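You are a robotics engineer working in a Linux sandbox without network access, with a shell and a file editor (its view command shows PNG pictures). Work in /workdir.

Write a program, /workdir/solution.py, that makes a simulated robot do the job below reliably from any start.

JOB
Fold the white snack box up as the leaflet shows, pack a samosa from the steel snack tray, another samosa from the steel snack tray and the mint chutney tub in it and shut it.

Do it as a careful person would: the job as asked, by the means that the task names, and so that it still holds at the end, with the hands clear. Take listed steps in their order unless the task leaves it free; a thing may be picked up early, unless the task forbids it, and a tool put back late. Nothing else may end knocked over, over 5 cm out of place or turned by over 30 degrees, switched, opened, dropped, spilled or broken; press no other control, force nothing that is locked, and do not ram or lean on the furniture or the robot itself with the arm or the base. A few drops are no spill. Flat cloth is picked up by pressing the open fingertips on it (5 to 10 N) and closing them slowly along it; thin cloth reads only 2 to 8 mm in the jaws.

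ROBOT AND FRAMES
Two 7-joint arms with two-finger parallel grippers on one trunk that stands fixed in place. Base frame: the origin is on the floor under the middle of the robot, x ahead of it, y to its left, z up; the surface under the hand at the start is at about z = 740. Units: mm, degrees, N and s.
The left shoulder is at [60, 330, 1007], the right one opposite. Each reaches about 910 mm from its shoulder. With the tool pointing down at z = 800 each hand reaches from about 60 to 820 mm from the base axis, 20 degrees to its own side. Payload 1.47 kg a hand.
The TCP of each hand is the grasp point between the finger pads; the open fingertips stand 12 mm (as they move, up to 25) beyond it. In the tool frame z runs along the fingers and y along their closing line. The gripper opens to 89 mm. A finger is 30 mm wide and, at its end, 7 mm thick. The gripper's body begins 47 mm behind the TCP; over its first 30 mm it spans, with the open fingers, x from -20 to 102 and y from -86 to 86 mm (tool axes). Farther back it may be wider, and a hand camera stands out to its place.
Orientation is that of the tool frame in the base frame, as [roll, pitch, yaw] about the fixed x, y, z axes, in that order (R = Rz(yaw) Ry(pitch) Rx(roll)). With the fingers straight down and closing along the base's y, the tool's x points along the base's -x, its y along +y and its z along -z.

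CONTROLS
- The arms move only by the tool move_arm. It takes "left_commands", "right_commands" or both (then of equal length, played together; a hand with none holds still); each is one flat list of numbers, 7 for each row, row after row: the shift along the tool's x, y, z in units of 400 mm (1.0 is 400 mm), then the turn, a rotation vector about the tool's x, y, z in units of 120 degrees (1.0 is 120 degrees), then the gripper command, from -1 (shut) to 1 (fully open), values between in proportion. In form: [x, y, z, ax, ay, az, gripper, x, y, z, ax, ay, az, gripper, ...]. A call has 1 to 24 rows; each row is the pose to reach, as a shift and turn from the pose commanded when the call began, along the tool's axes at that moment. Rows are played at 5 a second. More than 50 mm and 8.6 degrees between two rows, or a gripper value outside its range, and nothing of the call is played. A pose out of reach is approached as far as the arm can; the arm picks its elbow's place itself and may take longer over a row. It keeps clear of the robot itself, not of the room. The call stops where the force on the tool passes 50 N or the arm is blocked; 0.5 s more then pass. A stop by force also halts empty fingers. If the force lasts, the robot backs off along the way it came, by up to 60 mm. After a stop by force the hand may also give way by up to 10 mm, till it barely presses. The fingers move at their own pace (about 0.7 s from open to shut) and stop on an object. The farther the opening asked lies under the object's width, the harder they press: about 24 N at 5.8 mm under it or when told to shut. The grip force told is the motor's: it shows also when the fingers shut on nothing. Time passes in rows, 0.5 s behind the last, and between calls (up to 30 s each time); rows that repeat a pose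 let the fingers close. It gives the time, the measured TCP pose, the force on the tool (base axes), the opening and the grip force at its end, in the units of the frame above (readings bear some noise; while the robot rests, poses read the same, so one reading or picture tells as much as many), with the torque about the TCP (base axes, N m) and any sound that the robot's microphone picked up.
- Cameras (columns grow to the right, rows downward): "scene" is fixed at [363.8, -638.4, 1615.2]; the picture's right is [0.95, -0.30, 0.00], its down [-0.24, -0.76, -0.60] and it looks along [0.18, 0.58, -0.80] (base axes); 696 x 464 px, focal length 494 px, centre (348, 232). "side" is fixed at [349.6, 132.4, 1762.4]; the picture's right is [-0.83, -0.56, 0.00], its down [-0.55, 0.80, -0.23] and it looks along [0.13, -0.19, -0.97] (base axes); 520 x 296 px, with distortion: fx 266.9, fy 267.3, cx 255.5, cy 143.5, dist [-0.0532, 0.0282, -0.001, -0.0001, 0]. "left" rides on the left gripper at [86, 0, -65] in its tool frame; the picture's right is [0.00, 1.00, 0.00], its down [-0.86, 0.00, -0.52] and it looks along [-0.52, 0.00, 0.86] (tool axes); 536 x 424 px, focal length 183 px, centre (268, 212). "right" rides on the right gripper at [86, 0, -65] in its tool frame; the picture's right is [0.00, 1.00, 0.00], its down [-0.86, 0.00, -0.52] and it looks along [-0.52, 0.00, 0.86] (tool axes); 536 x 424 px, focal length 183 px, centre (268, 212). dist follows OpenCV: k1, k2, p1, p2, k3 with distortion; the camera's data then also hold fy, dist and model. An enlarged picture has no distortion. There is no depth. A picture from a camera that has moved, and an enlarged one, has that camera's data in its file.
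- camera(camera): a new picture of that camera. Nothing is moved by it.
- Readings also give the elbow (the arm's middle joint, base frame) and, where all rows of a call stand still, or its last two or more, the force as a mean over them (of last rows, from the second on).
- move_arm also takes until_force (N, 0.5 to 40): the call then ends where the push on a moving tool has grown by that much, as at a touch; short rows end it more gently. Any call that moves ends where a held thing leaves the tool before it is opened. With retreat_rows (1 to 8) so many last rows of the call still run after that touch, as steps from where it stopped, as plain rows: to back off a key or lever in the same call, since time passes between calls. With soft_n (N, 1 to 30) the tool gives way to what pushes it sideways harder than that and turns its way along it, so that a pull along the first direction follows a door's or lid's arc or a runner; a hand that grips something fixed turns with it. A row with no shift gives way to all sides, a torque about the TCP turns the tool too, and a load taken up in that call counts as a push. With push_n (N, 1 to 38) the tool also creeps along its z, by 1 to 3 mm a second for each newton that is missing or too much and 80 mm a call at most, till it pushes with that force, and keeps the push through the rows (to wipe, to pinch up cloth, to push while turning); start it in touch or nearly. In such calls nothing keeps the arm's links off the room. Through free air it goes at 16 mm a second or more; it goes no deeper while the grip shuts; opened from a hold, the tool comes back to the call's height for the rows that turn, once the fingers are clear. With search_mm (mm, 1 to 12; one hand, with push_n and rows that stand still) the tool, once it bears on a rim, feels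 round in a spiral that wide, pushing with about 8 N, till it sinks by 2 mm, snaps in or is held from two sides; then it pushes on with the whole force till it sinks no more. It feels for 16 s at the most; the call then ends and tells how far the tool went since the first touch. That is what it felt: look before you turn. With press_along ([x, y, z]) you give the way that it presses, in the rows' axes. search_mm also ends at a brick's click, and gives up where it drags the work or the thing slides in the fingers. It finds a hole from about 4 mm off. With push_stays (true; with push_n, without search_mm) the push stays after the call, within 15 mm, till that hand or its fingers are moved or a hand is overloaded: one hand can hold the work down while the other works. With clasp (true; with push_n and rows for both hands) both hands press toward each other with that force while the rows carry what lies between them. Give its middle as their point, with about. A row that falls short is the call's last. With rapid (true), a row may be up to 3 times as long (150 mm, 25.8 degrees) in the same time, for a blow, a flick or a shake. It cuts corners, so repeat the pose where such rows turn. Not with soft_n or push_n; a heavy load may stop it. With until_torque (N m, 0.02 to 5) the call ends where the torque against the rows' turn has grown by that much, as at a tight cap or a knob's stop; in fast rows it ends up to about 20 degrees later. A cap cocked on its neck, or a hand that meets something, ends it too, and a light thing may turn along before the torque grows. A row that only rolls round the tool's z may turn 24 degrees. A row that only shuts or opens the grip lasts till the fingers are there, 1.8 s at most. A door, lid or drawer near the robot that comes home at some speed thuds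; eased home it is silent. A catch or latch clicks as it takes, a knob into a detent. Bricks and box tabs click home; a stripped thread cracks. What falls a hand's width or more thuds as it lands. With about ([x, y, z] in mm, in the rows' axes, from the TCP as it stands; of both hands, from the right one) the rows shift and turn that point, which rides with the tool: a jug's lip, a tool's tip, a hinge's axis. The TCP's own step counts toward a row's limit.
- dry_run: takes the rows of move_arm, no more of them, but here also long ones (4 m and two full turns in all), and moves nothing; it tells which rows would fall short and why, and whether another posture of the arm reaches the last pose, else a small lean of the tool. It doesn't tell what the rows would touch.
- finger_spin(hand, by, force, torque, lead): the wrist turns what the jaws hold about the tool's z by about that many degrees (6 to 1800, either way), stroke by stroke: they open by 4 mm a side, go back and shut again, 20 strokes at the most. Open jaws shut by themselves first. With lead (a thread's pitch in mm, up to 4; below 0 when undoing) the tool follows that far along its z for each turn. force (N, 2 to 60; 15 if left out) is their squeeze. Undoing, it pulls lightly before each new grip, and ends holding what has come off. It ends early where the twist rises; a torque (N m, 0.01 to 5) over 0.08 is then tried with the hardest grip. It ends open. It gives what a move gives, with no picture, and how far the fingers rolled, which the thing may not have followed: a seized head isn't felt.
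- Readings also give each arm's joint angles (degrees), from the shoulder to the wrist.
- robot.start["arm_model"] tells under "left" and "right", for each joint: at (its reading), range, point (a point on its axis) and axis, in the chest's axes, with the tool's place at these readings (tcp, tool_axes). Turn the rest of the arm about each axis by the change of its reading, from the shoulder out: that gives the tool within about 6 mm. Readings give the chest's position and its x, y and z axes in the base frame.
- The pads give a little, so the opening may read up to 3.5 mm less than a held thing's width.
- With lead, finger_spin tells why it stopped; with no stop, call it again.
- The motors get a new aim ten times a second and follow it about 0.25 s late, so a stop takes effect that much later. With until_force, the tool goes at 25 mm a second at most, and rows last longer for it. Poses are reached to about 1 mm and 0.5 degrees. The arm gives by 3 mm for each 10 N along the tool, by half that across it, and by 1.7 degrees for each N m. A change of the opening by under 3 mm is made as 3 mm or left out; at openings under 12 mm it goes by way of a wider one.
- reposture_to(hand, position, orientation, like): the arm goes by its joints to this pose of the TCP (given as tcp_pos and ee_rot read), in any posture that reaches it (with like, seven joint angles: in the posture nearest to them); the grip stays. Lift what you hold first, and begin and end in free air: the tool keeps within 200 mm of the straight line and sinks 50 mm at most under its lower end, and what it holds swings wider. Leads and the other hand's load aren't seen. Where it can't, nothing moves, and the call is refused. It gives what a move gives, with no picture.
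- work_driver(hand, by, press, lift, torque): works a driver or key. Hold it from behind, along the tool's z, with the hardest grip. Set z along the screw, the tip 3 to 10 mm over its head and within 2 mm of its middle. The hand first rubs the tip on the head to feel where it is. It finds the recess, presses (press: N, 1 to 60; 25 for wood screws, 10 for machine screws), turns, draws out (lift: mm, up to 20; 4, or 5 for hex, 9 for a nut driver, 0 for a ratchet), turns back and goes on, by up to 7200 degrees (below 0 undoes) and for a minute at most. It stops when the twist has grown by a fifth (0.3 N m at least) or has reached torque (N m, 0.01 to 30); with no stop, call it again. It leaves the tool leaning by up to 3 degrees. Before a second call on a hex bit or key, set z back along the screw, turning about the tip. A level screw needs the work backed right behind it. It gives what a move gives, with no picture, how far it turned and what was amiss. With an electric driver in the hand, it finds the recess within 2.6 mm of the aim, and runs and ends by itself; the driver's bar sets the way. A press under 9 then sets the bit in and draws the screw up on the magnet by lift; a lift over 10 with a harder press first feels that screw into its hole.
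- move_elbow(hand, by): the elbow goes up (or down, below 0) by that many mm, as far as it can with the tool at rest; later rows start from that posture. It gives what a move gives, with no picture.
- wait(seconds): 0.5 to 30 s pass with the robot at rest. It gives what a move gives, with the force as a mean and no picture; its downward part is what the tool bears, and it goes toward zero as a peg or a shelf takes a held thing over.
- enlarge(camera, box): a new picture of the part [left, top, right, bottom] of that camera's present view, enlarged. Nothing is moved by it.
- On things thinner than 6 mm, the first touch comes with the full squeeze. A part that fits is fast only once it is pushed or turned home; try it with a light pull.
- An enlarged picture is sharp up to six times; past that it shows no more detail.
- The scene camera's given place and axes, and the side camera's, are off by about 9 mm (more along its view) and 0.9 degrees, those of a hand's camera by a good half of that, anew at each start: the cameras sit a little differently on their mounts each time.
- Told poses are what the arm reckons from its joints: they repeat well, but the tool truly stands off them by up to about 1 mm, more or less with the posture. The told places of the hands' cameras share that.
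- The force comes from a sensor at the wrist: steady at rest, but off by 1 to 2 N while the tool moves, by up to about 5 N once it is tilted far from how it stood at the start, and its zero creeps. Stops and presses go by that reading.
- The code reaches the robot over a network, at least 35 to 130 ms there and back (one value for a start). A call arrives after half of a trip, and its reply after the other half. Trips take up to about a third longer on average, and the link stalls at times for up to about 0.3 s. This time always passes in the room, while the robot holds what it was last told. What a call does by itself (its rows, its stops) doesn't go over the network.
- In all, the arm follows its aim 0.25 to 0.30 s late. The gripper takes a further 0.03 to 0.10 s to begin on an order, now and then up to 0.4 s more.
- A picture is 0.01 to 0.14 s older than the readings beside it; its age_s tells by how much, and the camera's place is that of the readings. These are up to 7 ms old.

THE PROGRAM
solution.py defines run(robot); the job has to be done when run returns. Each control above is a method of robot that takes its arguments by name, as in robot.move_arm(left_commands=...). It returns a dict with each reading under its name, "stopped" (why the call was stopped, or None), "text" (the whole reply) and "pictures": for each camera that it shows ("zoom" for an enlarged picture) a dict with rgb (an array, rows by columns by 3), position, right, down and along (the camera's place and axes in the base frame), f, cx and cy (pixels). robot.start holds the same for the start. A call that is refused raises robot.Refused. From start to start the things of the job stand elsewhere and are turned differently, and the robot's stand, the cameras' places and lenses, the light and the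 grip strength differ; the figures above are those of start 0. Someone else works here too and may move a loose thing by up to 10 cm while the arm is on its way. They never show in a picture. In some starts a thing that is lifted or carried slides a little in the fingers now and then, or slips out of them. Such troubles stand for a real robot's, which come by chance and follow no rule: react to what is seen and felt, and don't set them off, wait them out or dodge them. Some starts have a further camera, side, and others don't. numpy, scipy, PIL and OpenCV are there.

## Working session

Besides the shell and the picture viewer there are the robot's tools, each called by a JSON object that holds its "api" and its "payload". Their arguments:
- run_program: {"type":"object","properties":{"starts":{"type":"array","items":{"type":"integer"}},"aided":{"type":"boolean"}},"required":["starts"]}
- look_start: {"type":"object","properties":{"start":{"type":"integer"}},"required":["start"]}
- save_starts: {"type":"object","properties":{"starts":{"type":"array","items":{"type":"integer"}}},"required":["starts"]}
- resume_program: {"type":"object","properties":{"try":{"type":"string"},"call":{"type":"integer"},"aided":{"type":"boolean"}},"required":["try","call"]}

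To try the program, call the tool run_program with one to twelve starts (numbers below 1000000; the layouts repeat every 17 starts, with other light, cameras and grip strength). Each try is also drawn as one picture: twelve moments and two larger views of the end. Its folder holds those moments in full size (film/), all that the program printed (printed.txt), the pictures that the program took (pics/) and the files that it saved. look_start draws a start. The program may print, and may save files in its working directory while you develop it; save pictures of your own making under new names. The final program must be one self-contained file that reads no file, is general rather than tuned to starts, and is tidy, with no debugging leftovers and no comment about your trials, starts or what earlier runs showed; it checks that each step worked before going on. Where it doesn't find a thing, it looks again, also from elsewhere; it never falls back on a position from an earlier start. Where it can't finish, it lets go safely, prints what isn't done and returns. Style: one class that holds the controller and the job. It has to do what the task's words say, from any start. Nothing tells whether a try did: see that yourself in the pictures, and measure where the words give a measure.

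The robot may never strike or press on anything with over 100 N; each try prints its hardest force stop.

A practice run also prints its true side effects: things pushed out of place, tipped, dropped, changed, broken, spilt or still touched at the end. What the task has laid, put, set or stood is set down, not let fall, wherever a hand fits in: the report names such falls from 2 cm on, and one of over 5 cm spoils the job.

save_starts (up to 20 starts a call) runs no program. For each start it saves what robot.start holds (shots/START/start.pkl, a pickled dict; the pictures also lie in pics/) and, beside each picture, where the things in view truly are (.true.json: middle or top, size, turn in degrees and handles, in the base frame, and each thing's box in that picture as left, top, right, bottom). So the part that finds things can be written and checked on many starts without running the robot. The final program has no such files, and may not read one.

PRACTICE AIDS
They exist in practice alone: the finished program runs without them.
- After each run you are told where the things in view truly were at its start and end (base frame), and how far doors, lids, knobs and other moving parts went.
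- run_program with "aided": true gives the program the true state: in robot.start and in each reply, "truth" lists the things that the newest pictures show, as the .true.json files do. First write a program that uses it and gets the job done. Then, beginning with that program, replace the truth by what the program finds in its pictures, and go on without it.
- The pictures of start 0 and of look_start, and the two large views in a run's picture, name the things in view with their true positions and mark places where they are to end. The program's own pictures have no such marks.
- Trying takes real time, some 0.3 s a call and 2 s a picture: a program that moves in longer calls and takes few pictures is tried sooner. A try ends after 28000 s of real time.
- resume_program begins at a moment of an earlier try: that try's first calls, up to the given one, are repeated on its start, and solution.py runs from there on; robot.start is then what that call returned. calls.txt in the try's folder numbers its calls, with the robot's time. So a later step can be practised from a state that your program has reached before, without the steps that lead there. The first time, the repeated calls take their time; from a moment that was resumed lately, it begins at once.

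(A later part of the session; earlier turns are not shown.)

```bash
cd /workdir/runs; for s in 34 36 41 44 45 47; do echo "--- $s"; grep -n "shut" 073_start$s/trace.txt | head -12 | sed 's/front:.*back/back/; s/flap.*@/@/' | cut -c1-230; done
```

```text
--- 34
362:362 785s shut>travel move_arm | l [   0.1 -130.1   79. ] F[-0.3  0.2 -0.5] w40.0/0 j[-31. 114.] || back:31 @457,-151,192
363:363 788s shut>travel move_arm | r [  0.6 317.7   9.9] F[ 0.   0.5 -0.5] w16.0/0 j[-11.  31.] || back:31 @457,-151,192
364:364 793s shut move_arm | r [  0.3 213.5 132.3] F[-0.2  0.8 -0.6] w16.0/0 j[-9. 46.] || back:31 lid:1 @457,-151,192
365:365 797s shut move_arm | r [ -0.2  13.2 145.2] F[0.  1.  0.3] w16.0/0 j[ 3. 64.] || back:90 lid:36 @455,-141,192
366:366 798s shut move_arm | l [   0.1 -130.1   79.3] F[-0.5  0.4 -0.2] w40.0/0 j[-31. 114.] | r [ -0.2  -1.7 129.6] F[-0.2  1.   0.1] w16.0/0 j[ 4. 64.] || back:90 lid:46 @454,-141,192
367:367 800s shut move_arm | l [   0.1 -130.1   79.3] F[-0.3  0.4 -0.2] w40.0/0 j[-31. 114.] | r [ -0.6 -13.5 112.2] F[-0.   1.2 -0.2] w16.0/0 j[ 5. 63.] || back:90 lid:57 @454,-141,192
368:368 802s shut move_arm | l [   0.1 -130.1   79.2] F[-0.4  0.3 -0.2] w40.0/0 j[-31. 114.] | r [ -0.2 -21.1  96.2] F[-0.4  0.7  0.3] w16.0/0 j[ 6. 62.] || back:90 lid:68 @454,-141,192
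369:369 804s shut move_arm | l [ -0.4 -80.2  79. ] F[-0.8 -0.8 -0.6] w40.0/0 j[-31. 116.] | r [ -0.1 -20.7  96.4] F[0.1 1.2 0.8] w16.0/0 j[ 6. 62.] || back:90 lid:68 @454,-141,192
370:370 806s shut move_arm | l [ -0.2 -82.7  68.1] F[-0.2 -1.2 -1.5] w39.6/0 j[-30. 115.] | r [ -0.5 -22.8  89.3] F[-0.5  2.1  2. ] w16.0/0 j[ 6. 62.] || back:90 lid:74 @455,-141,192
371:371 807s shut move_arm | l [ -0.7 -85.5  59.2] F[-0.9 -2.7 -2.9] w39.6/0 j[-29. 113.] | r [ -1.3 -23.8  83.1] F[1.2 3.7 7. ] w16.0/0 j[ 6. 61.] || back:89 lid:78 @455,-141,192
372:372 811s shut move_arm | r [  0.  167.4 160.3] F[-0.2  0.5 -0.7] w16.0/0 j[-7. 51.] || back:89 lid:42 @455,-144,192
373:373 816s shut move_arm | r [  0.5 284.7  12. ] F[ 0.4  0.4 -0.6] w16.0/0 j[-10.  32.] || back:48 lid:42 @455,-144,192
--- 36
362:362 760s shut>travel move_arm | l [   0.1 -129.3   79.1] F[ 0.4 -0.1  0.1] w39.6/0 j[ -2. 106.] || back:31 @448,-123,184
363:363 764s shut>travel move_arm | r [ -0.2 316.5   9.6] F[-0.2  0.1 -0.6] w16.6/0 j[-15.  31.] || back:31 @448,-123,184
364:364 768s shut move_arm | r [ -0.5 213.6 132. ] F[ 0.   0.4 -0.9] w16.6/0 j[-12.  52.] || back:31 lid:1 @448,-123,184
365:365 772s shut move_arm | r [ -0.7  13.1 146.2] F[-0.3  0.7 -0.1] w16.6/0 j[ 4. 72.] || back:90 lid:35 @447,-112,183
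366:366 774s shut move_arm | l [   0.  -129.6   79.3] F[ 0.3 -0.1 -0.1] w39.6/0 j[ -2. 106.] | r [ -0.9  -1.8 130.3] F[-0.1  0.8 -0.2] w16.6/0 j[ 6. 72.] || back:90 lid:46 @447,-111,183
367:367 775s shut move_arm | l [   0.  -129.6   79.3] F[ 0.2 -0.1  0. ] w39.6/0 j[ -2. 106.] | r [ -1.2 -14.  112.9] F[-0.2  0.1  0.2] w16.6/0 j[ 7. 71.] || back:90 lid:56 @447,-111,183
368:368 777s shut move_arm | l [   0.  -129.6   79.3] F[ 0.3 -0.3  0.1] w39.6/0 j[ -2. 106.] | r [ -1.7 -21.5  97. ] F[-0.4  0.8  0. ] w16.6/0 j[ 8. 70.] || back:90 lid:67 @447,-111,183
369:369 779s shut move_arm | l [ -0.  -79.9  79.8] F[-0.3 -1.4  0.1] w40.0/0 j[ -1. 113.] | r [ -1.6 -21.5  97.4] F[-0.1  0.9  0.3] w16.6/0 j[ 8. 70.] || back:90 lid:67 @447,-111,183
370:370 781s shut move_arm | l [  0.  -82.8  68.2] F[ 0.7 -1.5 -1.2] w39.6/0 j[ -0. 112.] | r [ -1.7 -23.7  90.2] F[-0.3  1.4  3.1] w16.6/0 j[ 8. 69.] || back:90 lid:72 @447,-111,183
371:371 782s shut move_arm | l [ -0.2 -85.4  60.1] F[-0.3 -3.1 -1.9] w39.6/0 j[ -0. 111.] | r [ -2.  -24.7  84.3] F[2.2 3.4 8.3] w16.6/0 j[ 8. 68.] || back:89 lid:77 @447,-111,183
372:372 786s shut move_arm | r [ -1.2 168.  160.6] F[-0.2  0.  -0.3] w16.6/0 j[-8. 59.] || back:89 lid:41 @448,-114,183
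373:373 791s shut move_arm | r [ -0.3 283.7  11.4] F[-0.4  0.2 -0.6] w16.6/0 j[-13.  34.] || back:48 lid:41 @448,-114,183
--- 41
311:311 662s shut>travel move_arm | l [   0.5 -129.5   78.9] F[-0.5  0.3 -0.4] w39.5/0 j[-42. 105.] || back:31 @401,-182,182
312:312 665s shut>travel move_arm | r [  0.4 318.   10.2] F[0.6 0.5 0.6] w15.5/0 j[-20.  24.] || back:31 @401,-182,182
313:313 669s shut move_arm | r [  0.1 214.4 131.7] F[0.7 0.1 0.5] w15.5/0 j[-16.  46.] || back:31 lid:1 @401,-181,182
314:314 673s shut move_arm | r [  0.3  13.7 146.1] F[0.6 0.4 1.3] w15.5/0 j[ 2. 67.] || back:90 lid:30 @401,-158,182
315:315 675s shut move_arm | l [   0.7 -129.7   79.6] F[-0.5  0.2 -0.4] w39.5/0 j[-43. 105.] | r [  1.   -1.1 130.2] F[0.2 0.5 0.7] w15.5/0 j[ 4. 67.] || back:90 lid:41 @401,-158,182
316:316 677s shut move_arm | l [   0.7 -129.7   79.6] F[-0.5  0.1 -0.4] w39.5/0 j[-43. 105.] | r [  0.7 -12.9 112.4] F[-0.1  0.3  1.5] w15.5/0 j[ 5. 66.] || back:90 lid:53 @400,-157,182
317:317 678s shut move_arm | l [   0.7 -129.7   79.6] F[-0.6  0.2 -0.3] w39.5/0 j[-43. 105.] | r [  0.3 -20.5  96.7] F[0.1 0.3 1.4] w15.5/0 j[ 6. 64.] || back:90 lid:63 @401,-156,182
318:318 680s shut move_arm | l [  0.6 -81.3  78.8] F[ 0.1 -4.5  0.2] w40.0/1 j[-39. 108.] | r [  0.2 -19.1  97.2] F[0.5 3.3 2.9] w15.5/0 j[ 6. 64.] || back:86 lid:68 @401,-156,182
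319:319 682s shut move_arm | l [ -0.5 -85.3  68.3] F[-1.7 -5.2 -2.1] w39.2/0 j[-38. 106.] | r [ -1.1 -20.9  91.9] F[1.7 4.5 7.9] w15.5/0 j[ 6. 64.] || back:86 lid:72 @402,-158,182
320:320 686s shut move_arm | r [  0.1 180.2 154. ] F[0.3 0.1 0.9] w15.5/0 j[-13.  51.] || back:86 lid:37 @401,-160,182
321:321 691s shut move_arm | r [ -0.4 284.8  15.1] F[0.4 0.2 0.7] w15.5/0 j[-18.  27.] || back:46 lid:37 @401,-160,182
329:329 703s shut>travel move_arm | l [   0.3 -128.9   78.6] F[-0.6  0.3  0. ] w40.0/0 j[-43. 104.] || back:46 lid:37 @401,-160,182
--- 44
450:450 1029s shut>travel move_arm | l [  -0.3 -129.3   79.2] F[-0.3  0.1 -0.1] w40.5/0 j[-30.  89.] || back:32 @447,-69,178
451:451 1032s shut>travel move_arm | r [ -0.1 318.4  10.4] F[ 0.2  0.8 -0.1] w16.0/0 j[-17.  34.] || back:32 @447,-69,178
452:452 1037s shut move_arm | r [ -0.2 214.2 131.8] F[ 0.1  1.  -0.2] w16.5/0 j[-11.  61.] || back:32 lid:1 @447,-69,178
453:453 1041s shut move_arm | r [ -1.2  13.6 145.1] F[0.2 1.4 0.6] w16.0/0 j[ 7. 82.] || back:90 lid:39 @448,-66,178
454:454 1043s shut move_arm | l [  -0.2 -129.1   79.4] F[-0.3  0.4  0.1] w40.5/0 j[-30.  89.] | r [ -1.3  -2.  129.8] F[-0.2  1.5  0.1] w16.0/0 j[ 8. 82.] || back:90 lid:49 @448,-66,178
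455:455 1045s shut move_arm | l [  -0.2 -129.1   79.4] F[-0.2  0.5  0. ] w40.5/0 j[-30.  89.] | r [ -2.  -13.6 111.8] F[-0.1  1.4  0.1] w16.0/0 j[10. 81.] || back:90 lid:59 @448,-66,178
456:456 1046s shut move_arm | l [  -0.2 -129.1   79.4] F[-0.1  0.4 -0.2] w40.5/0 j[-30.  89.] | r [ -1.2 -20.8  96.7] F[0.1 0.8 0.2] w16.0/0 j[10. 79.] || back:90 lid:69 @448,-66,178
457:457 1050s shut move_arm | l [ -0.  -78.9  78.7] F[-0.7 -0.4 -0.3] w40.5/0 j[-27.  94.] | r [ -1.3 -20.6  96.2] F[-0.1  1.3  0.8] w16.0/0 j[10. 79.] || back:90 lid:70 @448,-66,178
458:458 1051s shut move_arm | l [ -0.1 -82.1  69. ] F[-0.5 -0.5 -0.8] w40.5/0 j[-29.  92.] | r [ -1.1 -23.7  88.2] F[0.1 1.8 1.4] w16.0/0 j[11. 78.] || back:90 lid:75 @448,-65,178
459:459 1052s shut move_arm | l [ -0.4 -83.8  61.3] F[-0.3 -0.8 -1.4] w40.5/0 j[-29.  90.] | r [ -1.3 -25.3  80.8] F[-0.7  2.3  2.5] w16.0/0 j[11. 77.] || back:90 lid:80 @448,-65,178
460:460 1054s shut move_arm | l [  -0.  -183.5   85.4] F[-0.5  0.7 -0.1] w40.5/0 j[-35.  85.] || back:90 lid:81 @448,-65,178
461:461 1056s shut move_arm | r [ -1.2 -28.2  57.1] F[0.7 1.  3.8] w16.0/0 j[  5. 116.] || back:90 lid:92 @448,-65,178
--- 45
545:545 1122s shut>travel move_arm | l [  -0.5 -129.7   78.7] F[ 0.2  0.3 -0.2] w40.0/0 j[-2. 94.] || back:31 @478,-147,170
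546:546 1126s shut>travel move_arm | r [ -0.5 317.7  11.1] F[ 0.1 -0.3  0.5] w15.5/0 j[-18.  32.] || back:31 @478,-147,170
547:547 1130s shut move_arm | r [  0.4 213.9 132.6] F[-0.   0.1  0.6] w15.5/0 j[-12.  58.] || back:31 lid:1 @478,-147,170
548:548 1134s shut move_arm | r [  1.9  13.  146.3] F[-0.7  0.4  1.2] w15.5/0 j[ 5. 79.] || back:90 lid:36 @480,-136,171
549:549 1136s shut move_arm | l [  -0.5 -129.8   79. ] F[ 0.2  0.  -0.2] w40.0/0 j[-2. 94.] | r [  2.   -2.2 130. ] F[0.2 0.5 0.7] w15.5/0 j[ 7. 78.] || back:90 lid:46 @480,-135,171
550:550 1137s shut move_arm | l [  -0.5 -129.7   79. ] F[ 0.3  0.1 -0.2] w40.0/0 j[-2. 94.] | r [  1.6 -14.  111.7] F[-0.4  0.7  1.3] w15.5/0 j[ 8. 77.] || back:90 lid:57 @480,-135,171
551:551 1139s shut move_arm | l [  -0.5 -129.7   79. ] F[ 0.2  0.1 -0.2] w40.0/0 j[-2. 94.] | r [  1.5 -21.   96.8] F[-0.5  0.6  1.4] w15.5/0 j[ 8. 75.] || back:90 lid:67 @480,-135,171
552:552 1142s shut move_arm | l [  0.1 -79.7  78.8] F[ 0.2 -0.9 -0.1] w40.0/0 j[ -1. 100.] | r [  1.7 -21.   96.7] F[-0.1  0.7  1.4] w15.5/0 j[ 8. 76.] || back:90 lid:68 @480,-135,171
553:553 1143s shut move_arm | l [  0.2 -82.8  68.1] F[ 0.6 -1.1 -1.7] w40.0/0 j[-0. 99.] | r [  1.7 -23.6  89.9] F[-0.   1.4  4.4] w15.5/0 j[ 9. 75.] || back:90 lid:73 @480,-136,171
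554:554 1144s shut move_arm | l [ -0.3 -86.3  59.3] F[-0.1 -2.8 -3.5] w40.0/0 j[-0. 98.] | r [  0.9 -25.1  83.9] F[1.6 2.8 8.1] w15.5/0 j[ 9. 74.] || back:90 lid:77 @481,-136,170
555:555 1148s shut move_arm | r [  1.  167.6 161.1] F[ 0.2 -0.1  1. ] w15.5/0 j[-8. 66.] || back:90 lid:41 @480,-137,170
556:556 1153s shut move_arm | r [ -1.2 284.3  12.7] F[-0.1 -0.3  0.8] w15.5/0 j[-15.  35.] || back:48 lid:41 @480,-137,170
--- 47
343:343 756s shut>travel move_arm | l [   1.2 -129.6   78.7] F[0.1 0.  0.5] w39.5/0 j[-17. 101.] || back:31 @436,-162,178
344:344 759s shut>travel move_arm | r [ -0.6 317.5  10.3] F[-0.4  0.8  0.6] w15.7/0 j[-20.  28.] || back:31 @436,-162,178
345:345 764s shut move_arm | r [  0.2 213.5 132.9] F[-0.4  1.   0.2] w15.7/0 j[-16.  51.] || back:31 lid:1 @436,-162,178
346:346 768s shut move_arm | r [  0.9  13.7 146.3] F[-0.4  1.2  1.1] w15.7/0 j[ 2. 72.] || back:90 lid:36 @437,-153,178
347:347 769s shut move_arm | l [   1.4 -129.5   78.9] F[-0.   0.3  0.7] w39.5/0 j[-17. 101.] | r [  0.   -1.9 131.1] F[-0.1  1.2  0.9] w15.7/0 j[ 3. 72.] || back:90 lid:46 @437,-152,178
348:348 771s shut move_arm | l [   1.4 -129.5   78.9] F[0.1 0.3 0.6] w39.5/0 j[-17. 101.] | r [  0.2 -13.7 113.5] F[0.3 1.1 0.7] w15.7/0 j[ 5. 71.] || back:90 lid:56 @437,-152,178
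349:349 773s shut move_arm | l [   1.4 -129.5   78.9] F[0.1 0.2 0.7] w39.5/0 j[-17. 101.] | r [  0.2 -21.3  97.8] F[-0.5  1.2  1.3] w15.7/0 j[ 5. 69.] || back:90 lid:67 @437,-151,178
350:350 775s shut move_arm | l [  0.7 -79.6  79.4] F[ 0.5 -0.7  0.6] w39.5/0 j[-18. 106.] | r [  0.3 -21.   98. ] F[-0.3  1.4  1.4] w15.7/0 j[ 5. 69.] || back:90 lid:67 @437,-151,178
351:351 776s shut move_arm | l [  1.5 -82.3  68.7] F[ 0.  -0.6 -0.2] w39.2/0 j[-17. 104.] | r [ -0.4 -23.3  90.4] F[-0.1  1.7  2.9] w16.1/0 j[ 6. 68.] || back:90 lid:73 @438,-152,178
352:352 778s shut move_arm | l [  1.3 -85.2  59.5] F[ 0.3 -2.5 -1.3] w39.2/0 j[-17. 103.] | r [ -0.6 -24.9  84.2] F[1.4 3.7 7.9] w15.7/0 j[ 6. 67.] || back:90 lid:77 @438,-152,178
353:353 782s shut move_arm | r [ -0.5 168.6 160.4] F[-0.1  0.7  0.4] w15.7/0 j[-12.  58.] || back:90 lid:41 @438,-152,178
354:354 787s shut move_arm | r [ -0.8 284.5  12.1] F[-0.2  1.   0.5] w15.7/0 j[-18.  30.] || back:48 lid:41 @438,-152,178
```

```bash
cd /workdir/runs; sed -n '50,95p' 073_start34/trace.txt | grep -v camera | sed 's/| l \[[^|]*| r/| r/; s/move_arm//' | cut -c1-190; echo; sed -n '374,402p' 073_start34/trace.txt | grep -v camera| sed 's/front:.*back/back/; s/flap.*@/@/;s/move_arm//' | cut -c1-190
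```

```text
51 114s fold>pry>travel  | r [172.2   5.5   6.8] F[0. 0. 0.] w15.6/0 j[-11.  14.] ||  @460,-156,191
52 116s fold>pry  | r [172.3   5.9   3.5] F[ 0.1 -0.   0. ] w15.6/0 j[-11.  14.] ||  @460,-156,191 STOP stopped in row 6 (right hand): the force on the tool changed by as much as was asked; 
53 118s fold>pry>press  | r [167.    5.8   3.7] F[5.6 0.3 2.7] w15.6/0 j[-11.  13.] ||  @460,-156,191
54 122s fold>pry  | r [165.4   5.7  15.6] F[ 7.5  0.4 -0.4] w15.6/0 j[-11.  14.] || NS:12 @460,-156,191
55 124s fold>pry  | r [160.5   5.8  28.8] F[7.7 0.9 1.1] w15.6/0 j[-11.  14.] || NS:27 @460,-156,191
56 125s fold>pry  | r [169.6   4.9  23.5] F[0.1 0.1 0.1] w15.6/0 j[-11.  15.] || NS:7 @460,-156,191
57 126s fold>pry>settle  | r [169.4   4.6  12.8] F[ 0.1  0.2 -0.1] w15.6/0 j[-11.  14.] || NS:7 @460,-156,191
58 127s fold  | r [169.3  20.6   4.6] F[-0.2 -0.2 -0.2] w15.6/0 j[-12.  11.] || NS:7 @460,-156,191
59 132s fold  | r [140.6  20.   37.8] F[ 3.  -0.9  1.2] w15.6/0 j[-11.  15.] || NS:58 @462,-156,191
60 136s fold  | r [77.6 49.8 18.6] F[11.8  1.2 11.7] w16.0/1 j[-14.   8.] || NS:152 NBE:-28 NFE:-28 @462,-155,192
61 141s fold>wait wait | r [74.3 49.8 15.3] F[4.6 0.2 3.5] w15.6/0 j[-14.   7.] || NS:159 NBE:-62 NFE:-62 @462,-155,192
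62 143s fold  | r [139.8  50.6  66.6] F[-0.2 -0.1 -0.2] w15.6/0 j[-12.  12.] || NS:91 NBE:-32 NFE:-32 @462,-155,192
63 147s fold>inspect>hover>settle  | r [ -0.4 100.2 137.2] F[ 0.1  0.2 -0.2] w88.7/0 j[-8. 90.] || NS:91 NBE:-32 NFE:-32 @462,-155,192
65 150s fold>inspect>hover>settle  | r [  0.   99.6 137.5] F[-0.1 -0.3  0. ] w88.7/0 j[-9. 89.] || NS:91 NBE:-32 NFE:-32 @462,-155,192
67 155s fold>pry>travel  | r [-171.2    5.4    6.6] F[-0.1 -0.1 -0.1] w16.0/0 j[10. 20.] || NS:91 NBE:-32 NFE:-32 @462,-155,192
68 157s fold>pry  | r [-170.9    5.3    3.5] F[-0.1  0.1  0.1] w16.0/0 j[10. 20.] || NS:91 NBE:-32 NFE:-32 @462,-155,192 STOP stopped in row 6 (right hand): the force on the tool changed by 
69 159s fold>pry>press  | r [-166.4    5.8    4.9] F[-5.  -0.7 -0.2] w16.0/0 j[10. 20.] || NS:91 NBE:-32 NFE:-32 FS:2 @462,-155,192
70 163s fold>pry  | r [-163.6    6.    19.5] F[-6.1  1.9 -0.8] w16.0/0 j[10. 20.] || NS:91 NBE:-32 NFE:-32 FS:17 @462,-156,191
71 166s fold>pry  | r [-154.4    4.4   30.7] F[-0.1 -0.1 -0.2] w16.0/0 j[16. 23.] || NS:91 NBE:-32 NFE:-32 FS:6 @462,-156,191
72 167s fold>pry  | r [-172.7    4.3   31.6] F[0.2 0.1 0. ] w16.0/0 j[16. 22.] || NS:91 NBE:-32 NFE:-32 FS:6 @462,-156,191
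73 168s fold>pry>settle  | r [-170.7    4.5    7.4] F[-0.1  0.1 -0.4] w16.0/0 j[14. 23.] || NS:91 NBE:-32 NFE:-32 FS:6 @462,-156,191
74 168s fold>pry>settle  | r [-173.3    4.9    9. ] F[ 0.2 -0.1 -0.2] w16.0/0 j[15. 22.] || NS:91 NBE:-32 NFE:-32 FS:6 @462,-156,191
75 169s fold>pry  | r [-172.1    5.4    7.8] F[ 0.1 -0.2 -0.2] w16.0/0 j[15. 23.] || NS:91 NBE:-32 NFE:-32 FS:6 @462,-156,191
76 171s fold>pry  | r [-171.5    4.9    3.5] F[ 0.2 -0.1 -0.1] w16.0/0 j[14. 23.] || NS:91 NBE:-32 NFE:-32 FS:6 @462,-156,191 STOP stopped in row 6 (right hand): the force on the tool change
77 173s fold>pry>press  | r [-166.3    5.6    5.6] F[-5.  -0.3  0.4] w16.0/0 j[14. 23.] || NS:91 NBE:-32 NFE:-32 FS:8 @462,-156,191
78 177s fold>pry  | r [-162.1    5.5   19. ] F[-5.   0.4  0. ] w16.0/0 j[15. 23.] || NS:91 NBE:-32 NFE:-32 FS:23 @461,-156,191
79 179s fold>pry  | r [-155.8    5.5   30.6] F[-2.6  0.4 -0.8] w16.0/0 j[16. 22.] || NS:91 NBE:-32 NFE:-32 FS:37 @461,-156,191
80 181s fold>pry  | r [-169.     4.1   23.9] F[-0.1  0.2  0. ] w16.0/0 j[15. 22.] || NS:91 NBE:-32 NFE:-32 FS:14 @461,-156,191
81 182s fold>pry>settle  | r [-169.2    4.5   10.7] F[-0.4  0.2  0.3] w16.0/0 j[15. 22.] || NS:91 NBE:-32 NFE:-32 FS:14 @461,-156,191
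82 182s fold>pry>settle  | r [-171.5    5.    12.6] F[ 0.2 -0.  -0.1] w16.0/0 j[14. 23.] || NS:91 NBE:-32 NFE:-32 FS:14 @461,-156,191
83 184s fold  | r [-168.4   20.5    5.2] F[-0.3 -0.1 -0.2] w16.0/0 j[14. 22.] || NS:91 NBE:-32 NFE:-32 FS:14 @461,-156,191
84 188s fold  | r [-138.9   20.2   38.7] F[-2.7  0.2  1.5] w16.0/0 j[18. 17.] || NS:91 NBE:-32 NFE:-32 FS:60 @461,-156,191
85 192s fold  | r [-78.7  49.7  22. ] F[-6.5 -0.2  8.3] w16.0/0 j[18. 13.] || NS:91 NBE:-32 NFE:-32 FS:147 FBE:-16 FFE:-16 @461,-156,191
86 197s fold>wait wait | r [-76.8  49.7  19.4] F[-3.9  0.1  6.7] w16.0/0 j[18. 13.] || NS:91 NBE:-32 NFE:-32 FS:152 FBE:-33 FFE:-33 @461,-156,191
87 200s fold  | r [-139.5   50.    67.6] F[ 0.2 -0.2 -0.2] w16.0/0 j[18. 12.] || NS:91 NBE:-32 NFE:-32 FS:87 FBE:-14 FFE:-14 @461,-156,191
88 203s fold>inspect>hover>settle  | r [  0.6  99.7 138. ] F[-0.3 -0.1 -0.3] w88.7/0 j[10. 89.] || NS:91 NBE:-32 NFE:-32 FS:87 FBE:-14 FFE:-14 @461,-156,191
90 208s fold>travel  | r [-128.7   49.7   37.1] F[-0.2  0.1 -0.3] w16.0/0 j[17. 13.] || NS:91 NBE:-32 NFE:-32 FS:87 FBE:-14 FFE:-14 @461,-156,191
91 211s fold  | r [-77.5  49.5  19.7] F[-0.1  0.1 13.4] w16.0/0 j[18. 13.] || NS:91 NBE:-32 NFE:-32 FS:152 FBE:-30 FFE:-30 @461,-156,191
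92 216s fold>wait wait | r [-75.1  49.6  14.4] F[-0.5 -0.2  4.4] w16.0/0 j[17. 13.] || NS:91 NBE:-32 NFE:-32 FS:161 FBE:-70 FFE:-70 @461,-156,191
93 219s fold  | r [-141.    49.5   67.8] F[ 0.  -0.3 -0.3] w16.0/0 j[17. 12.] || NS:91 NBE:-32 NFE:-32 FS:94 FBE:-36 FFE:-36 @461,-156,191
94 222s fold>inspect>hover>settle  | r [ -0.4 100.1 137.6] F[-0.3 -0.3 -0.5] w88.4/0 j[ 9. 88.] || NS:91 NBE:-32 NFE:-32 FS:94 FBE:-36 FFE:-36 @461,-156,191

374 818s withdraw  | l [ -0.1 -84.3  64.3] F[-0.7  0.1 -0.3] w40.0/0 j[-30. 114.] || back:48 lid:42 @455,-144,192
375 819s withdraw>rise>settle  | l [ -0.4 -84.4 167.3] F[-0.8  0.3 -0.4] w40.0/0 j[-36. 129.] || back:48 lid:42 @455,-144,192
376 820s withdraw  | r [  0.5 284.6  15.7] F[ 0.1  0.5 -0.8] w29.9/0 j[-10.  33.] || back:48 lid:42 @455,-144,192
377 822s withdraw>rise>settle  | r [  0.1 284.2 168.9] F[ 0.2  0.5 -0.9] w29.9/0 j[-12.  42.] || back:48 lid:42 @455,-144,192
378 824s get_ready>park>hover>settle  | r [  0.2 340.4 177.9] F[ 0.2  0.1 -0.6] w88.4/0 j[-13.  59.] || back:48 lid:42 @455,-144,192
379 826s get_ready>inspect>hover>settle  | l [ -0.5 -99.6 177.7] F[-0.2 -0.2 -0.1] w88.7/0 j[-37. 139.] || back:48 lid:42 @455,-144,192
381 830s shut>travel  | l [   0.5 -129.8   78.9] F[-0.6  0.4 -0.2] w39.6/0 j[-32. 114.] || back:48 lid:42 @455,-144,192
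382 833s shut>travel  | r [  0.  317.9  10.4] F[ 0.2  0.6 -0.4] w15.6/0 j[-11.  31.] || back:48 lid:42 @455,-144,192
383 837s shut  | r [  0.4 214.1 131.6] F[ 0.3  0.3 -0.6] w15.6/0 j[-9. 46.] || back:48 lid:42 @455,-144,192
384 842s shut  | r [  0.4  13.1 144.9] F[ 0.1  0.6 -0.2] w15.6/0 j[ 4. 64.] || back:66 lid:52 @445,-93,193
385 843s shut  | l [   0.6 -129.7   79.2] F[-0.3  0.3 -0.2] w39.6/0 j[-32. 114.] | r [  0.3  -0.9 129.6] F[-0.   1.4  1.1] w15.6/0 j[ 5. 64.] || back:66 lid:52 @440,-72,192
386 845s shut  | l [   0.5 -129.6   79.1] F[-0.5  0.  -0.2] w39.6/0 j[-32. 114.] | r [  0.4 -13.7 111.5] F[0.2 1.1 0.8] w15.6/0 j[ 6. 63.] || back:65 lid:52 @436,-50,192
387 846s shut  | l [   0.5 -129.6   79.1] F[-0.4  0.2 -0.2] w39.6/0 j[-32. 114.] | r [  0.5 -19.8  96.4] F[-0.   1.7  1.2] w15.6/0 j[ 7. 62.] || back:65 lid:52 @432,-36,193
388 849s shut  | l [  0.6 -79.1  79.2] F[-0.3 -0.1  0.1] w39.6/0 j[-32. 116.] | r [  0.3 -20.1  96.2] F[ 0.   1.5 -0.1] w15.6/0 j[ 7. 62.] || back:53 lid:41 @426,-3,192
389 850s shut  | l [  1.4 -81.6  69.1] F[ 0.2 -0.   0.7] w39.6/0 j[-31. 114.] | r [  0.9 -23.3  87.3] F[-0.   1.4 -0.7] w15.6/0 j[ 7. 61.] || back:46 lid:48 @424,6,192
390 851s shut  | l [  0.6 -83.9  61.7] F[0.2 0.1 0.9] w39.6/0 j[-30. 113.] | r [  0.8 -25.3  79.3] F[ 0.1  1.6 -0.3] w15.6/0 j[ 7. 61.] || back:37 lid:57 @423,14,192
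391 854s shut  | l [   1.3 -184.3   86.1] F[-0.4  0.5 -0.4] w39.6/0 j[-36. 114.] || back:46 lid:41 @423,14,192
392 855s shut  | r [  0.8 -26.7  54.5] F[ 0.1  0.5 -0.6] w15.6/0 j[ 7. 91.] || back:53 lid:44 @423,14,192
393 857s shut>press  | r [  0.  -28.8  42.2] F[ 0.2  0.8 -0.5] w15.6/0 j[ 8. 91.] || back:54 lid:45 @423,14,192
394 858s shut>press  | r [  1.  -33.3  15.2] F[-0.   0.8 -0.3] w15.6/0 j[ 8. 90.] || back:57 lid:47 @423,14,192
395 860s shut>press  | r [  0.3 -35.7   2.7] F[ 7.4  3.9 16.9] w16.8/3 j[ 8. 91.] || back:59 lid:49 @423,14,192
396 866s shut>wait wait | l [   1.4 -184.1   86.2] F[-0.3  0.6 -0.3] w39.6/0 j[-36. 114.] | r [  0.3 -35.7   2.7] F[ 7.3  3.9 16.8] w16.8/3 j[ 8. 91.] || back:59 lid:49 @423,14,192
397 870s shut  | r [  0.8  -1.  122.1] F[ 0.2  0.2 -0.8] w15.6/0 j[ 8. 63.] || back:59 lid:42 @423,14,192
398 874s shut>park>hover>settle  | r [  0.2 340.9 166.9] F[ 0.   0.2 -0.3] w88.4/0 j[-7. 59.] || back:59 lid:42 @423,14,192
399 874s shut>park>hover>settle  | r [  0.5 339.1 177.2] F[ 0.4  0.3 -0.7] w88.4/0 j[-7. 60.] || back:59 lid:42 @423,14,192
400 883s shut>wait wait | l [   1.1 -184.1   86.1] F[-0.3  0.4 -0.3] w39.6/0 j[-36. 114.] | r [  0.3 339.5 177.5] F[ 0.1  0.6 -0.7] w88.4/0 j[-7. 60.] || back:59 lid:42 @423,14,192
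401 885s shut>inspect>hover>settle  | l [   0.8 -130.3  177.8] F[-0.1  0.1  0.2] w88.7/0 j[-33. 141.] || back:48 lid:42 @423,14,192
```

```bash
cd /workdir/runs; tail -7 073_start35/trace.txt | sed 's/move_arm//' | cut -c1-330; tail -3 073_start35/calls.txt | cut -c1-300; echo; head -30 073_start43/log.txt | cut -c1-150; sed -n '22,34p' 073_start43/trace.txt | sed 's/move_arm//' | cut -c1-230
```

```text
219 522s fold>inspect>hover>settle  | l [  1.2 -55.2   1. ] F[ 1.  -1.  23.3] w47.7/6 j[-12. 146.] | r [ -0.2 100.1 137.6] F[-0.1  0.2 -0.3] w88.7/0 j[ 5. 80.] || NS:90 NBE:-29 NFE:-29 FS:98 FBE:-43 FFE:-44 @442,-245,188
220 0s fold>inspect>photograph camera
221 524s withdraw  | l [  1.4 -55.1   1. ] F[ 0.8 -1.1 23.3] w47.7/6 j[-12. 146.] | r [  0.3  99.9 141.1] F[0.  0.3 0. ] w88.7/0 j[ 5. 80.] || NS:90 NBE:-29 NFE:-29 FS:98 FBE:-43 FFE:-44 @442,-245,188
222 525s withdraw>rise>settle  | l [  1.4 -55.1   1. ] F[ 0.9 -1.  23.3] w47.7/6 j[-12. 146.] | r [ -0.2 100.4 178.3] F[ 0.   0.3 -0.1] w88.7/0 j[ 5. 79.] || NS:90 NBE:-29 NFE:-29 FS:98 FBE:-43 FFE:-44 @442,-245,188
223 527s withdraw>park>hover>settle  | l [  1.4 -55.1   1. ] F[ 1.  -1.  23.4] w47.7/6 j[-12. 146.] | r [ -0.9 339.9 177.5] F[-0.2  0.   0.1] w88.7/0 j[-10.  50.] || NS:90 NBE:-29 NFE:-29 FS:98 FBE:-43 FFE:-44 @442,-245,188
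224 528s withdraw  | l [  1.9 -55.    1.2] F[-0.3  2.1 18.9] w46.7/4 j[-12. 146.] || NS:90 NBE:-29 NFE:-29 FS:98 FBE:-43 FFE:-44 @442,-245,188
225 529s withdraw>rise>settle  | l [  4.7 -61.4  73.3] F[ 0.3 -0.2  0.3] w46.4/0 j[-13. 147.] || NS:90 NBE:-29 NFE:-29 FS:98 FBE:-43 FFE:-44 @441,-243,188 STOP stopped in row 3 (left hand): the held thing left the tool; the commanded pose is now the measured one
223 527.0 s move_arm
224 527.9 s move_arm
225 528.9 s move_arm

== sides call 17 t 26 ||  @550,-69,152
  #21 38s  [-0.1  1.3 -0.1]
  move by [-32. -80.  40.] [ 15.  40.   9.   7. -25. -25. -25.  51.   1.  66.]
  #35 72s  [-0.1  0.9  0.4]
  move by [-32. -80.  44.] [ 16.  38.  14.  10. -26. -26. -26.  35.   4.  54.]
  #50 109s  [0.3 1.5 0.2]
  move by [-32. -80.  44.] [ 15.  37.  15.   9. -25. -25. -25.  37.   5.  55.]
  #65 145s  [-0.3  1.4 -0. ]
  move by [-32. -80.  44.] [ 14.  38.  16.   9. -24. -24. -24.  38.   5.  55.]
  #80 182s  [ 0.4  1.4 -0.1]
  move by [-32. -80.  44.] [ 14.  37.  16.   9. -24. -24. -24.  39.   6.  55.]
  #95 219s  [0.1 1.4 0.1]
  move by [-32. -80.  44.] [ 15.  38.  15.   9. -25. -25. -25.  37.   5.  55.]
sides: the box would not slide to where there is room; trying again
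  #114 260s  [-0.2  1.4  0.1]
  move by [-32. -80.  44.] [ 14.  37.  15.   9. -24. -24. -24.  38.   5.  55.]
  #129 297s  [0.1 1.5 0.1]
  move by [-32. -80.  44.] [ 15.  37.  15.   9. -25. -25. -25.  38.   5.  55.]
  #144 334s  [-0.1  1.4 -0.2]
  move by [-32. -80.  44.] [ 14.  38.  16.   9. -24. -24. -24.  40.   6.  56.]
  #159 372s  [-0.2  1.4 -0.3]
  move by [-32. -80.  44.] [ 13.  38.  16.   8. -24. -24. -24.  40.   6.  56.]
  #174 410s  [ 0.6  1.4 -0.4]
  move by [-32. -80.  44.] [ 13.  38.  17.   8. -23. -23. -23.  41.   6.  56.]
  #189 446s  [-0.2  1.2 -0.3]
  move by [-32. -80.  44.] [ 13.  38.  16.   9. -24. -24. -24.  40.   6.  56.]
sides: the box would not slide to where there is room; trying again
  #208 488s  [-0.1  1.4 -0.2]
  move by [-32. -80.  44.] [ 13.  38.  16.   8. -24. -24. -24.  40.   6.  56.]
  #223 525s  [-0.2  1.4 -0.3]
22 44s get_ready>drag_from_tray>travel  | l [ 146.  -270.4   38.9] F[-0.2 -0.   0.1] w61.1/0 j[ -6. -78.] ||  @550,-69,152
23 47s get_ready>drag_from_tray  | l [ 145.5 -271.    12.1] F[ 0.6 -0.   1.8] w59.6/1 j[ -5. -78.] ||  @550,-69,152 STOP stopped in row 9 (left hand): the force on the tool changed by as much as was asked; the commanded pose now l
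24 49s get_ready>drag_from_tray>press  | l [ 144.8 -271.3   11.6] F[ 3.9 -0.3 13.5] w61.5/4 j[ -5. -79.] ||  @550,-69,152
25 53s get_ready>drag_from_tray>drag>travel  | l [ 144.5 -271.2   11.5] F[ 3.6 -0.1 13.3] w61.1/4 j[ -5. -79.] | r [-122.1   -0.1    5.1] F[0.  0.1 0.2] w88.8/0 j[ 1. 53.] ||  @550,-69,152
26 54s get_ready>drag_from_tray>drag  | l [ 144.4 -271.2   11.5] F[ 3.  -0.1 12.8] w61.1/4 j[ -5. -79.] | r [-122.9   -0.6    1.3] F[2.6 1.9 8.8] w89.2/0 j[ 1. 53.] ||  @550,-69,152
27 57s get_ready>drag_from_tray>drag  | l [ 144.4 -271.2   11.5] F[ 3.  -0.2 13.9] w61.5/5 j[ -5. -79.] | r [-105.     5.6    0.1] F[-3.3 -2.2  7.9] w90.7/2 j[11. 12.] ||  @549,-69,152
28 58s get_ready>drag_from_tray>drag>rise>settle  | l [ -75.1 -371.1   11.5] F[ 2.5 -1.9 14.2] w61.5/4 j[ -5. -79.] | r [-115.7   -1.4  105.6] F[-0.2 -0.1 -0.2] w88.8/0 j[12. 10.] ||  @548,-69,151
29 59s get_ready>drag_from_tray>drag>rise>settle  | l [ -75.1 -371.1   11.5] F[ 2.5 -1.8 14.3] w61.5/4 j[ -5. -79.] | r [-119.4   -1.2  112.1] F[-0.  -0.4 -0.3] w88.8/0 j[12. 10.] ||  @548,-69,151
30 60s get_ready>drag_from_tray>rise>settle  | l [ -72.7 -370.8   73.8] F[-0.1  0.1 -0.1] w59.2/0 j[ -5. -77.] ||  @548,-69,151 STOP stopped in row 3 (left hand): the held thing left the tool; the commanded pose is now the measure
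31 61s get_ready>drag_from_tray>rise>settle  | l [ -74.2 -371.4  104.3] F[-0.2  0.3 -0.1] w59.2/0 j[ -5. -77.] ||  @548,-69,151
32 65s get_ready>park>hover>settle  | r [ -0.3 340.8 176.4] F[0. 0. 0.] w88.8/0 j[-11.  65.] ||  @548,-69,151
33 69s get_ready>inspect>hover>settle  | l [ -34.1 -224.5  121.8] F[0.  0.3 0. ] w76.4/0 j[-8. 37.] ||  @548,-69,151
34 72s get_ready>inspect>hover>settle  | l [  -0.3 -100.3  137.6] F[-0.1  0.   0.1] w88.8/0 j[-18. 130.] ||  @548,-69,151
```

View /workdir/runs/073_start43/film.png

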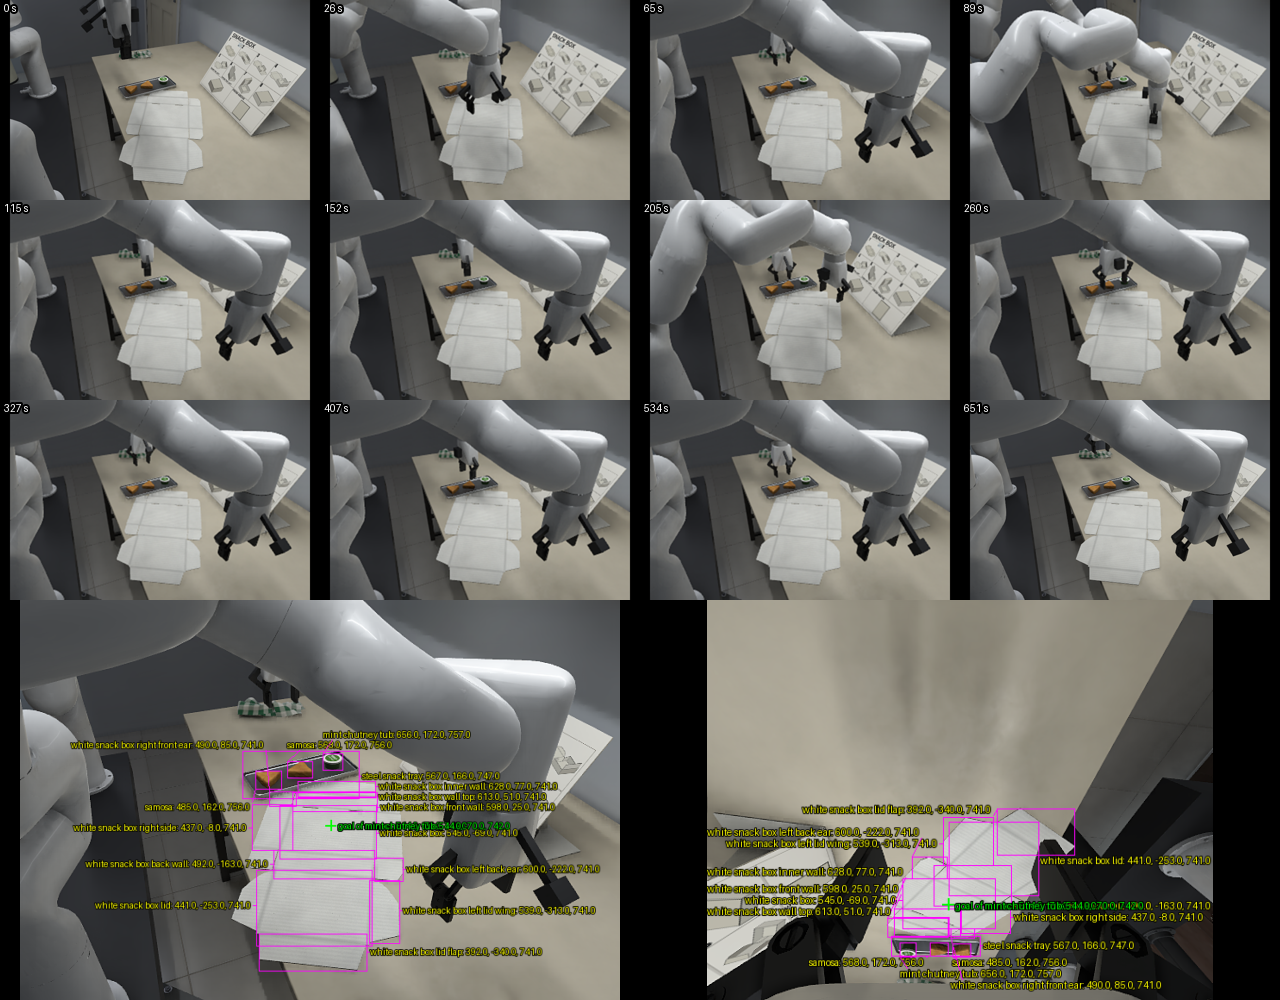

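```bash
cd /workdir/runs; grep -n "pack" 073_start45/trace.txt | grep -v "pick" | sed 's/move_arm//; s/||.*//' | cut -c1-170 | sed -n '38,120p' | awk '{printf "%s %s %s %s %s %s %s %s %s %s\n",$1,$2,$3,$4,$5,$6,$7,$8,$9,$10}' | cut -c1-110 | head -70; for s in 34 36 41 44 45 47; do echo $s $(grep -c "reach_for>photograph" 073_start$s/trace.txt) $(grep -c "reach_for>look_down>photograph" 073_start$s/trace.txt); done
```

```text
427:427 954s pack>reach_for>look_down>hover>settle | l [ 38.9 -31.1 178.2] F[
428:428 0s pack>reach_for>look_down>photograph camera      
429:429 957s pack>reach_for | l [ 27.9 -206.3 87. ]
430:430 0s pack>reach_for>photograph camera      
431:431 959s pack>reach_for>look_down>hover>settle | l [ 14.8 -231.6 177.3] F[
432:432 0s pack>reach_for>look_down>photograph camera      
433:433 962s pack>reach_for | l [ 29.1 -204.9 87.3] F[
434:434 0s pack>reach_for>photograph camera      
435:435 965s pack>reach_for>look_down>hover>settle | l [ 298.7 -198.5 178.9] F[
436:436 0s pack>reach_for>look_down>photograph camera      
437:437 968s pack>reach_for>look_down>hover>settle | l [ 190.6 -344.7 177.7] F[
438:438 0s pack>reach_for>look_down>photograph camera      
439:439 971s pack>reach_for>look_down>hover>settle | l [127.5 -74. 177.7] F[ 0.2
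440:440 0s pack>reach_for>look_down>photograph camera      
441:441 974s pack>reach_for | l [ 28.7 -206.3 87.4] F[
442:442 0s pack>reach_for>photograph camera      
450:450 987s pack>park>hover>settle | r [ 0.2 340.4 177.8] F[0.
451:451 992s pack>look_down>hover>settle | l [ 39.1 -31.5 177.8] F[
452:452 0s pack>look_down>photograph camera      
453:453 995s pack>reach_for>look_down>hover>settle | l [ 160.2 -213.8 177.2] F[
454:454 0s pack>reach_for>look_down>photograph camera      
455:455 998s pack>reach_for | l [ 28. -205.6 88.1] F[
456:456 0s pack>reach_for>photograph camera      
457:457 1000s pack>reach_for>look_down>hover>settle | l [ 98.5 -123.8 178.7] F[
458:458 0s pack>reach_for>look_down>photograph camera      
459:459 1003s pack>reach_for | l [ 28. -205.4 87. ]
460:460 0s pack>reach_for>photograph camera      
461:461 1006s pack>reach_for>look_down>hover>settle | l [ 38.9 -31.3 177.5] F[
462:462 0s pack>reach_for>look_down>photograph camera      
463:463 1009s pack>reach_for | l [ 28.1 -205.4 86.4] F[0.3
464:464 0s pack>reach_for>photograph camera      
465:465 1011s pack>reach_for>look_down>hover>settle | l [ 14.9 -230.9 177.9] F[
466:466 0s pack>reach_for>look_down>photograph camera      
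467:467 1014s pack>reach_for | l [ 28.7 -205.7 86.7] F[0.3
468:468 0s pack>reach_for>photograph camera      
508:508 1065s pack>look_down>hover>settle | l [ 38.3 -31.2 178.5] F[
509:509 0s pack>look_down>photograph camera      
510:510 1068s pack>reach_for>look_down>hover>settle | l [ 161.1 -212.8 177.3] F[
511:511 0s pack>reach_for>look_down>photograph camera      
512:512 1071s pack>reach_for | l [ 84.2 -175.3 86.7] F[
513:513 0s pack>reach_for>photograph camera      
514:514 1074s pack>reach_for>look_down>hover>settle | l [ 99.5 -123. 177.9] F[
515:515 0s pack>reach_for>look_down>photograph camera      
516:516 1077s pack>reach_for | l [ 84.3 -174.4 86.7] F[
517:517 0s pack>reach_for>photograph camera      
535:535 1100s pack>carry | l [ 84.9 -174. 39. ]
536:536 1103s pack>carry | l [ 0.3 -23.9 81.6] F[
537:537 0s pack>carry>photograph camera      
538:538 1108s pack>carry>set_down | l [ -0.2 -23.8 6.6] F[0.5
539:539 1110s pack>carry>set_down | l [ -0.1 -23.7 8.5] F[
540:540 1113s pack>look_down>hover>settle | l [ 38.3 -31. 178.6] F[
541:541 0s pack>look_down>photograph camera      
34 5 6
36 7 8
41 3 3
44 3 3
45 15 15
47 3 4
```

```bash
cd /workdir/runs; sed -n '469,507p' 073_start45/trace.txt | sed 's/move_arm//; s/||.*@/@/' | cut -c1-150 | awk 'NR<5 || NR>30 || NR%6==0'; cd ../dev; cat rep.py | head -50; python3 rep.py raw 3 073_start45:430 073_start45:456 073_start45:468 073_start45:513 073_start45:517 073_start45:454
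```

```text
469 1016s pack>pick  | l [  28.7 -205.5   47. ] F[0.3 0.1 0.2] w65.9/0 j[ 5. 34.] @478,-149,170
470 1018s pack>pick  | l [  29.  -205.6   12. ] F[ 0.3  0.1 -0.1] w65.9/0 j[ 5. 35.] @478,-149,170
471 1019s pack>pick  | l [  29.4 -204.8   10.2] F[ 0.3 -0.  -0.2] w56.9/0 j[ 5. 35.] @478,-149,170
472 1020s pack>pick  | l [  29.4 -204.8    9.4] F[ 0.2 -0.1 -0.1] w52.9/0 j[ 5. 35.] @478,-149,170
474 1023s pack>pick  | l [  29.4 -204.8    9.3] F[ 0.2 -0.1 -0.2] w51.8/0 j[ 5. 35.] @478,-149,170
480 1030s pack>pick  | l [  29.4 -204.8    9. ] F[ 0.2 -0.1 -0.2] w50.0/0 j[ 5. 35.] @478,-149,170
486 1037s pack>pick  | l [  29.4 -204.8    8.7] F[ 0.2 -0.1  0. ] w47.9/0 j[ 5. 35.] @478,-149,170
492 1044s pack>pick  | l [  29.4 -204.8    8.4] F[ 0.2  0.  -0.1] w46.1/0 j[ 5. 35.] @478,-149,170
498 1051s pack>pick  | l [  29.4 -204.8    8.1] F[ 0.3  0.1 -0.1] w43.9/0 j[ 5. 35.] @478,-149,170
499 1052s pack>pick  | l [  29.4 -204.8    8.5] F[ 0.2 -0.1 -0.1] w46.8/0 j[ 5. 35.] @478,-149,170
500 1053s pack>pick  | l [  29.4 -204.8    8. ] F[ 0.3 -0.  -0.1] w42.8/0 j[ 5. 35.] @478,-149,170
501 1054s pack>pick  | l [  29.4 -204.8    8.5] F[ 0.2  0.1 -0.1] w46.8/0 j[ 5. 35.] @478,-149,170
502 1056s pack>pick  | l [  29.4 -204.8    8. ] F[ 0.2  0.  -0.2] w42.8/0 j[ 5. 35.] @478,-149,170
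503 1057s pack>pick  | l [  29.4 -204.8    8.4] F[ 0.2  0.  -0.1] w46.1/0 j[ 5. 35.] @478,-149,170
504 1058s pack>pick  | l [  29.4 -204.8    7.9] F[ 0.2 -0.1 -0.2] w42.1/0 j[ 5. 35.] @478,-149,170
505 1059s pack>pick  | l [  29.4 -204.8    8.2] F[ 0.3 -0.  -0.2] w44.6/0 j[ 5. 35.] @478,-149,170
506 1060s pack>pick  | l [  29.4 -204.8    7.8] F[ 0.4  0.1 -0.1] w40.7/0 j[ 5. 35.] @478,-149,170
507 1062s pack>pick  | l [  29.4 -204.8   12.1] F[ 0.4  0.1 -0.1] w65.9/0 j[ 5. 35.] @478,-149,170
from off import *
import pickle,os
SHORT = {n: {'lid': 'lid', 'flap': 'flap', 'wall top': 'top', 'inner wall': 'inn', 'front wall': 'front', 'back wall': 'back'}.get(n) or ''.join(w[0] for w in n.split()).upper() for n in NAMES}
def get(f):
    d=pickle.load(open(f,'rb')); b=Off(); b.tcps=d.get('tcps') or {k:d['tcp'] if k==d['hand'] else (vec(0,0,3000),np.eye(3)) for k in HANDS}; d.update({k:np.r_[d[k],np.zeros(STATE_SIZE-len(d[k]))] for k in ('state','truth') if d[k] is not None}); b.state=d['state'].copy(); b.handedness=d['handedness']; b.tint=d['tint']; b.carrying=d.get('carrying')
    return b,b.prepare(d['hand'],d['picture']),d
def F(k):
    r,n=k.split(':'); return f'/workdir/runs/{r}/v{int(n):04d}.pkl'
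if __name__=='__main__':
    ims=[]
    mode=sys.argv[1]
    for k in sys.argv[3:]:
        b,v,d=get(F(k))
        if mode=='true':
            b.state=d['truth']; sl=np.zeros(STATE_SIZE); sl[POSE]=1,1,.5; print(k,b.fit([v],sl))
        elif mode=='loc': print(b.locate(v,d.get('creases',())),(b.state-d['truth'])[:3+len(NAMES)].round())
        im=b.draw(v) if mode!='raw' else cv2.resize(v.rgb[...,::-1].astype(np.uint8),None,fx=2,fy=2,interpolation=cv2.INTER_CUBIC)
        cv2.putText(im,k,(5,20),0,.7,(0,255,255),2); ims.append(im)
    n=int(sys.argv[2])
    while len(ims)%n: ims.append(ims[0]*0)
    im=np.vstack([np.hstack(ims[i:i+n]) for i in range(0,len(ims),n)])
    if im.shape[1]>2200: im=cv2.resize(im,None,fx=2100/im.shape[1],fy=2100/im.shape[1],interpolation=cv2.INTER_AREA)
    cv2.imwrite('/workdir/v/a.png',im)
```

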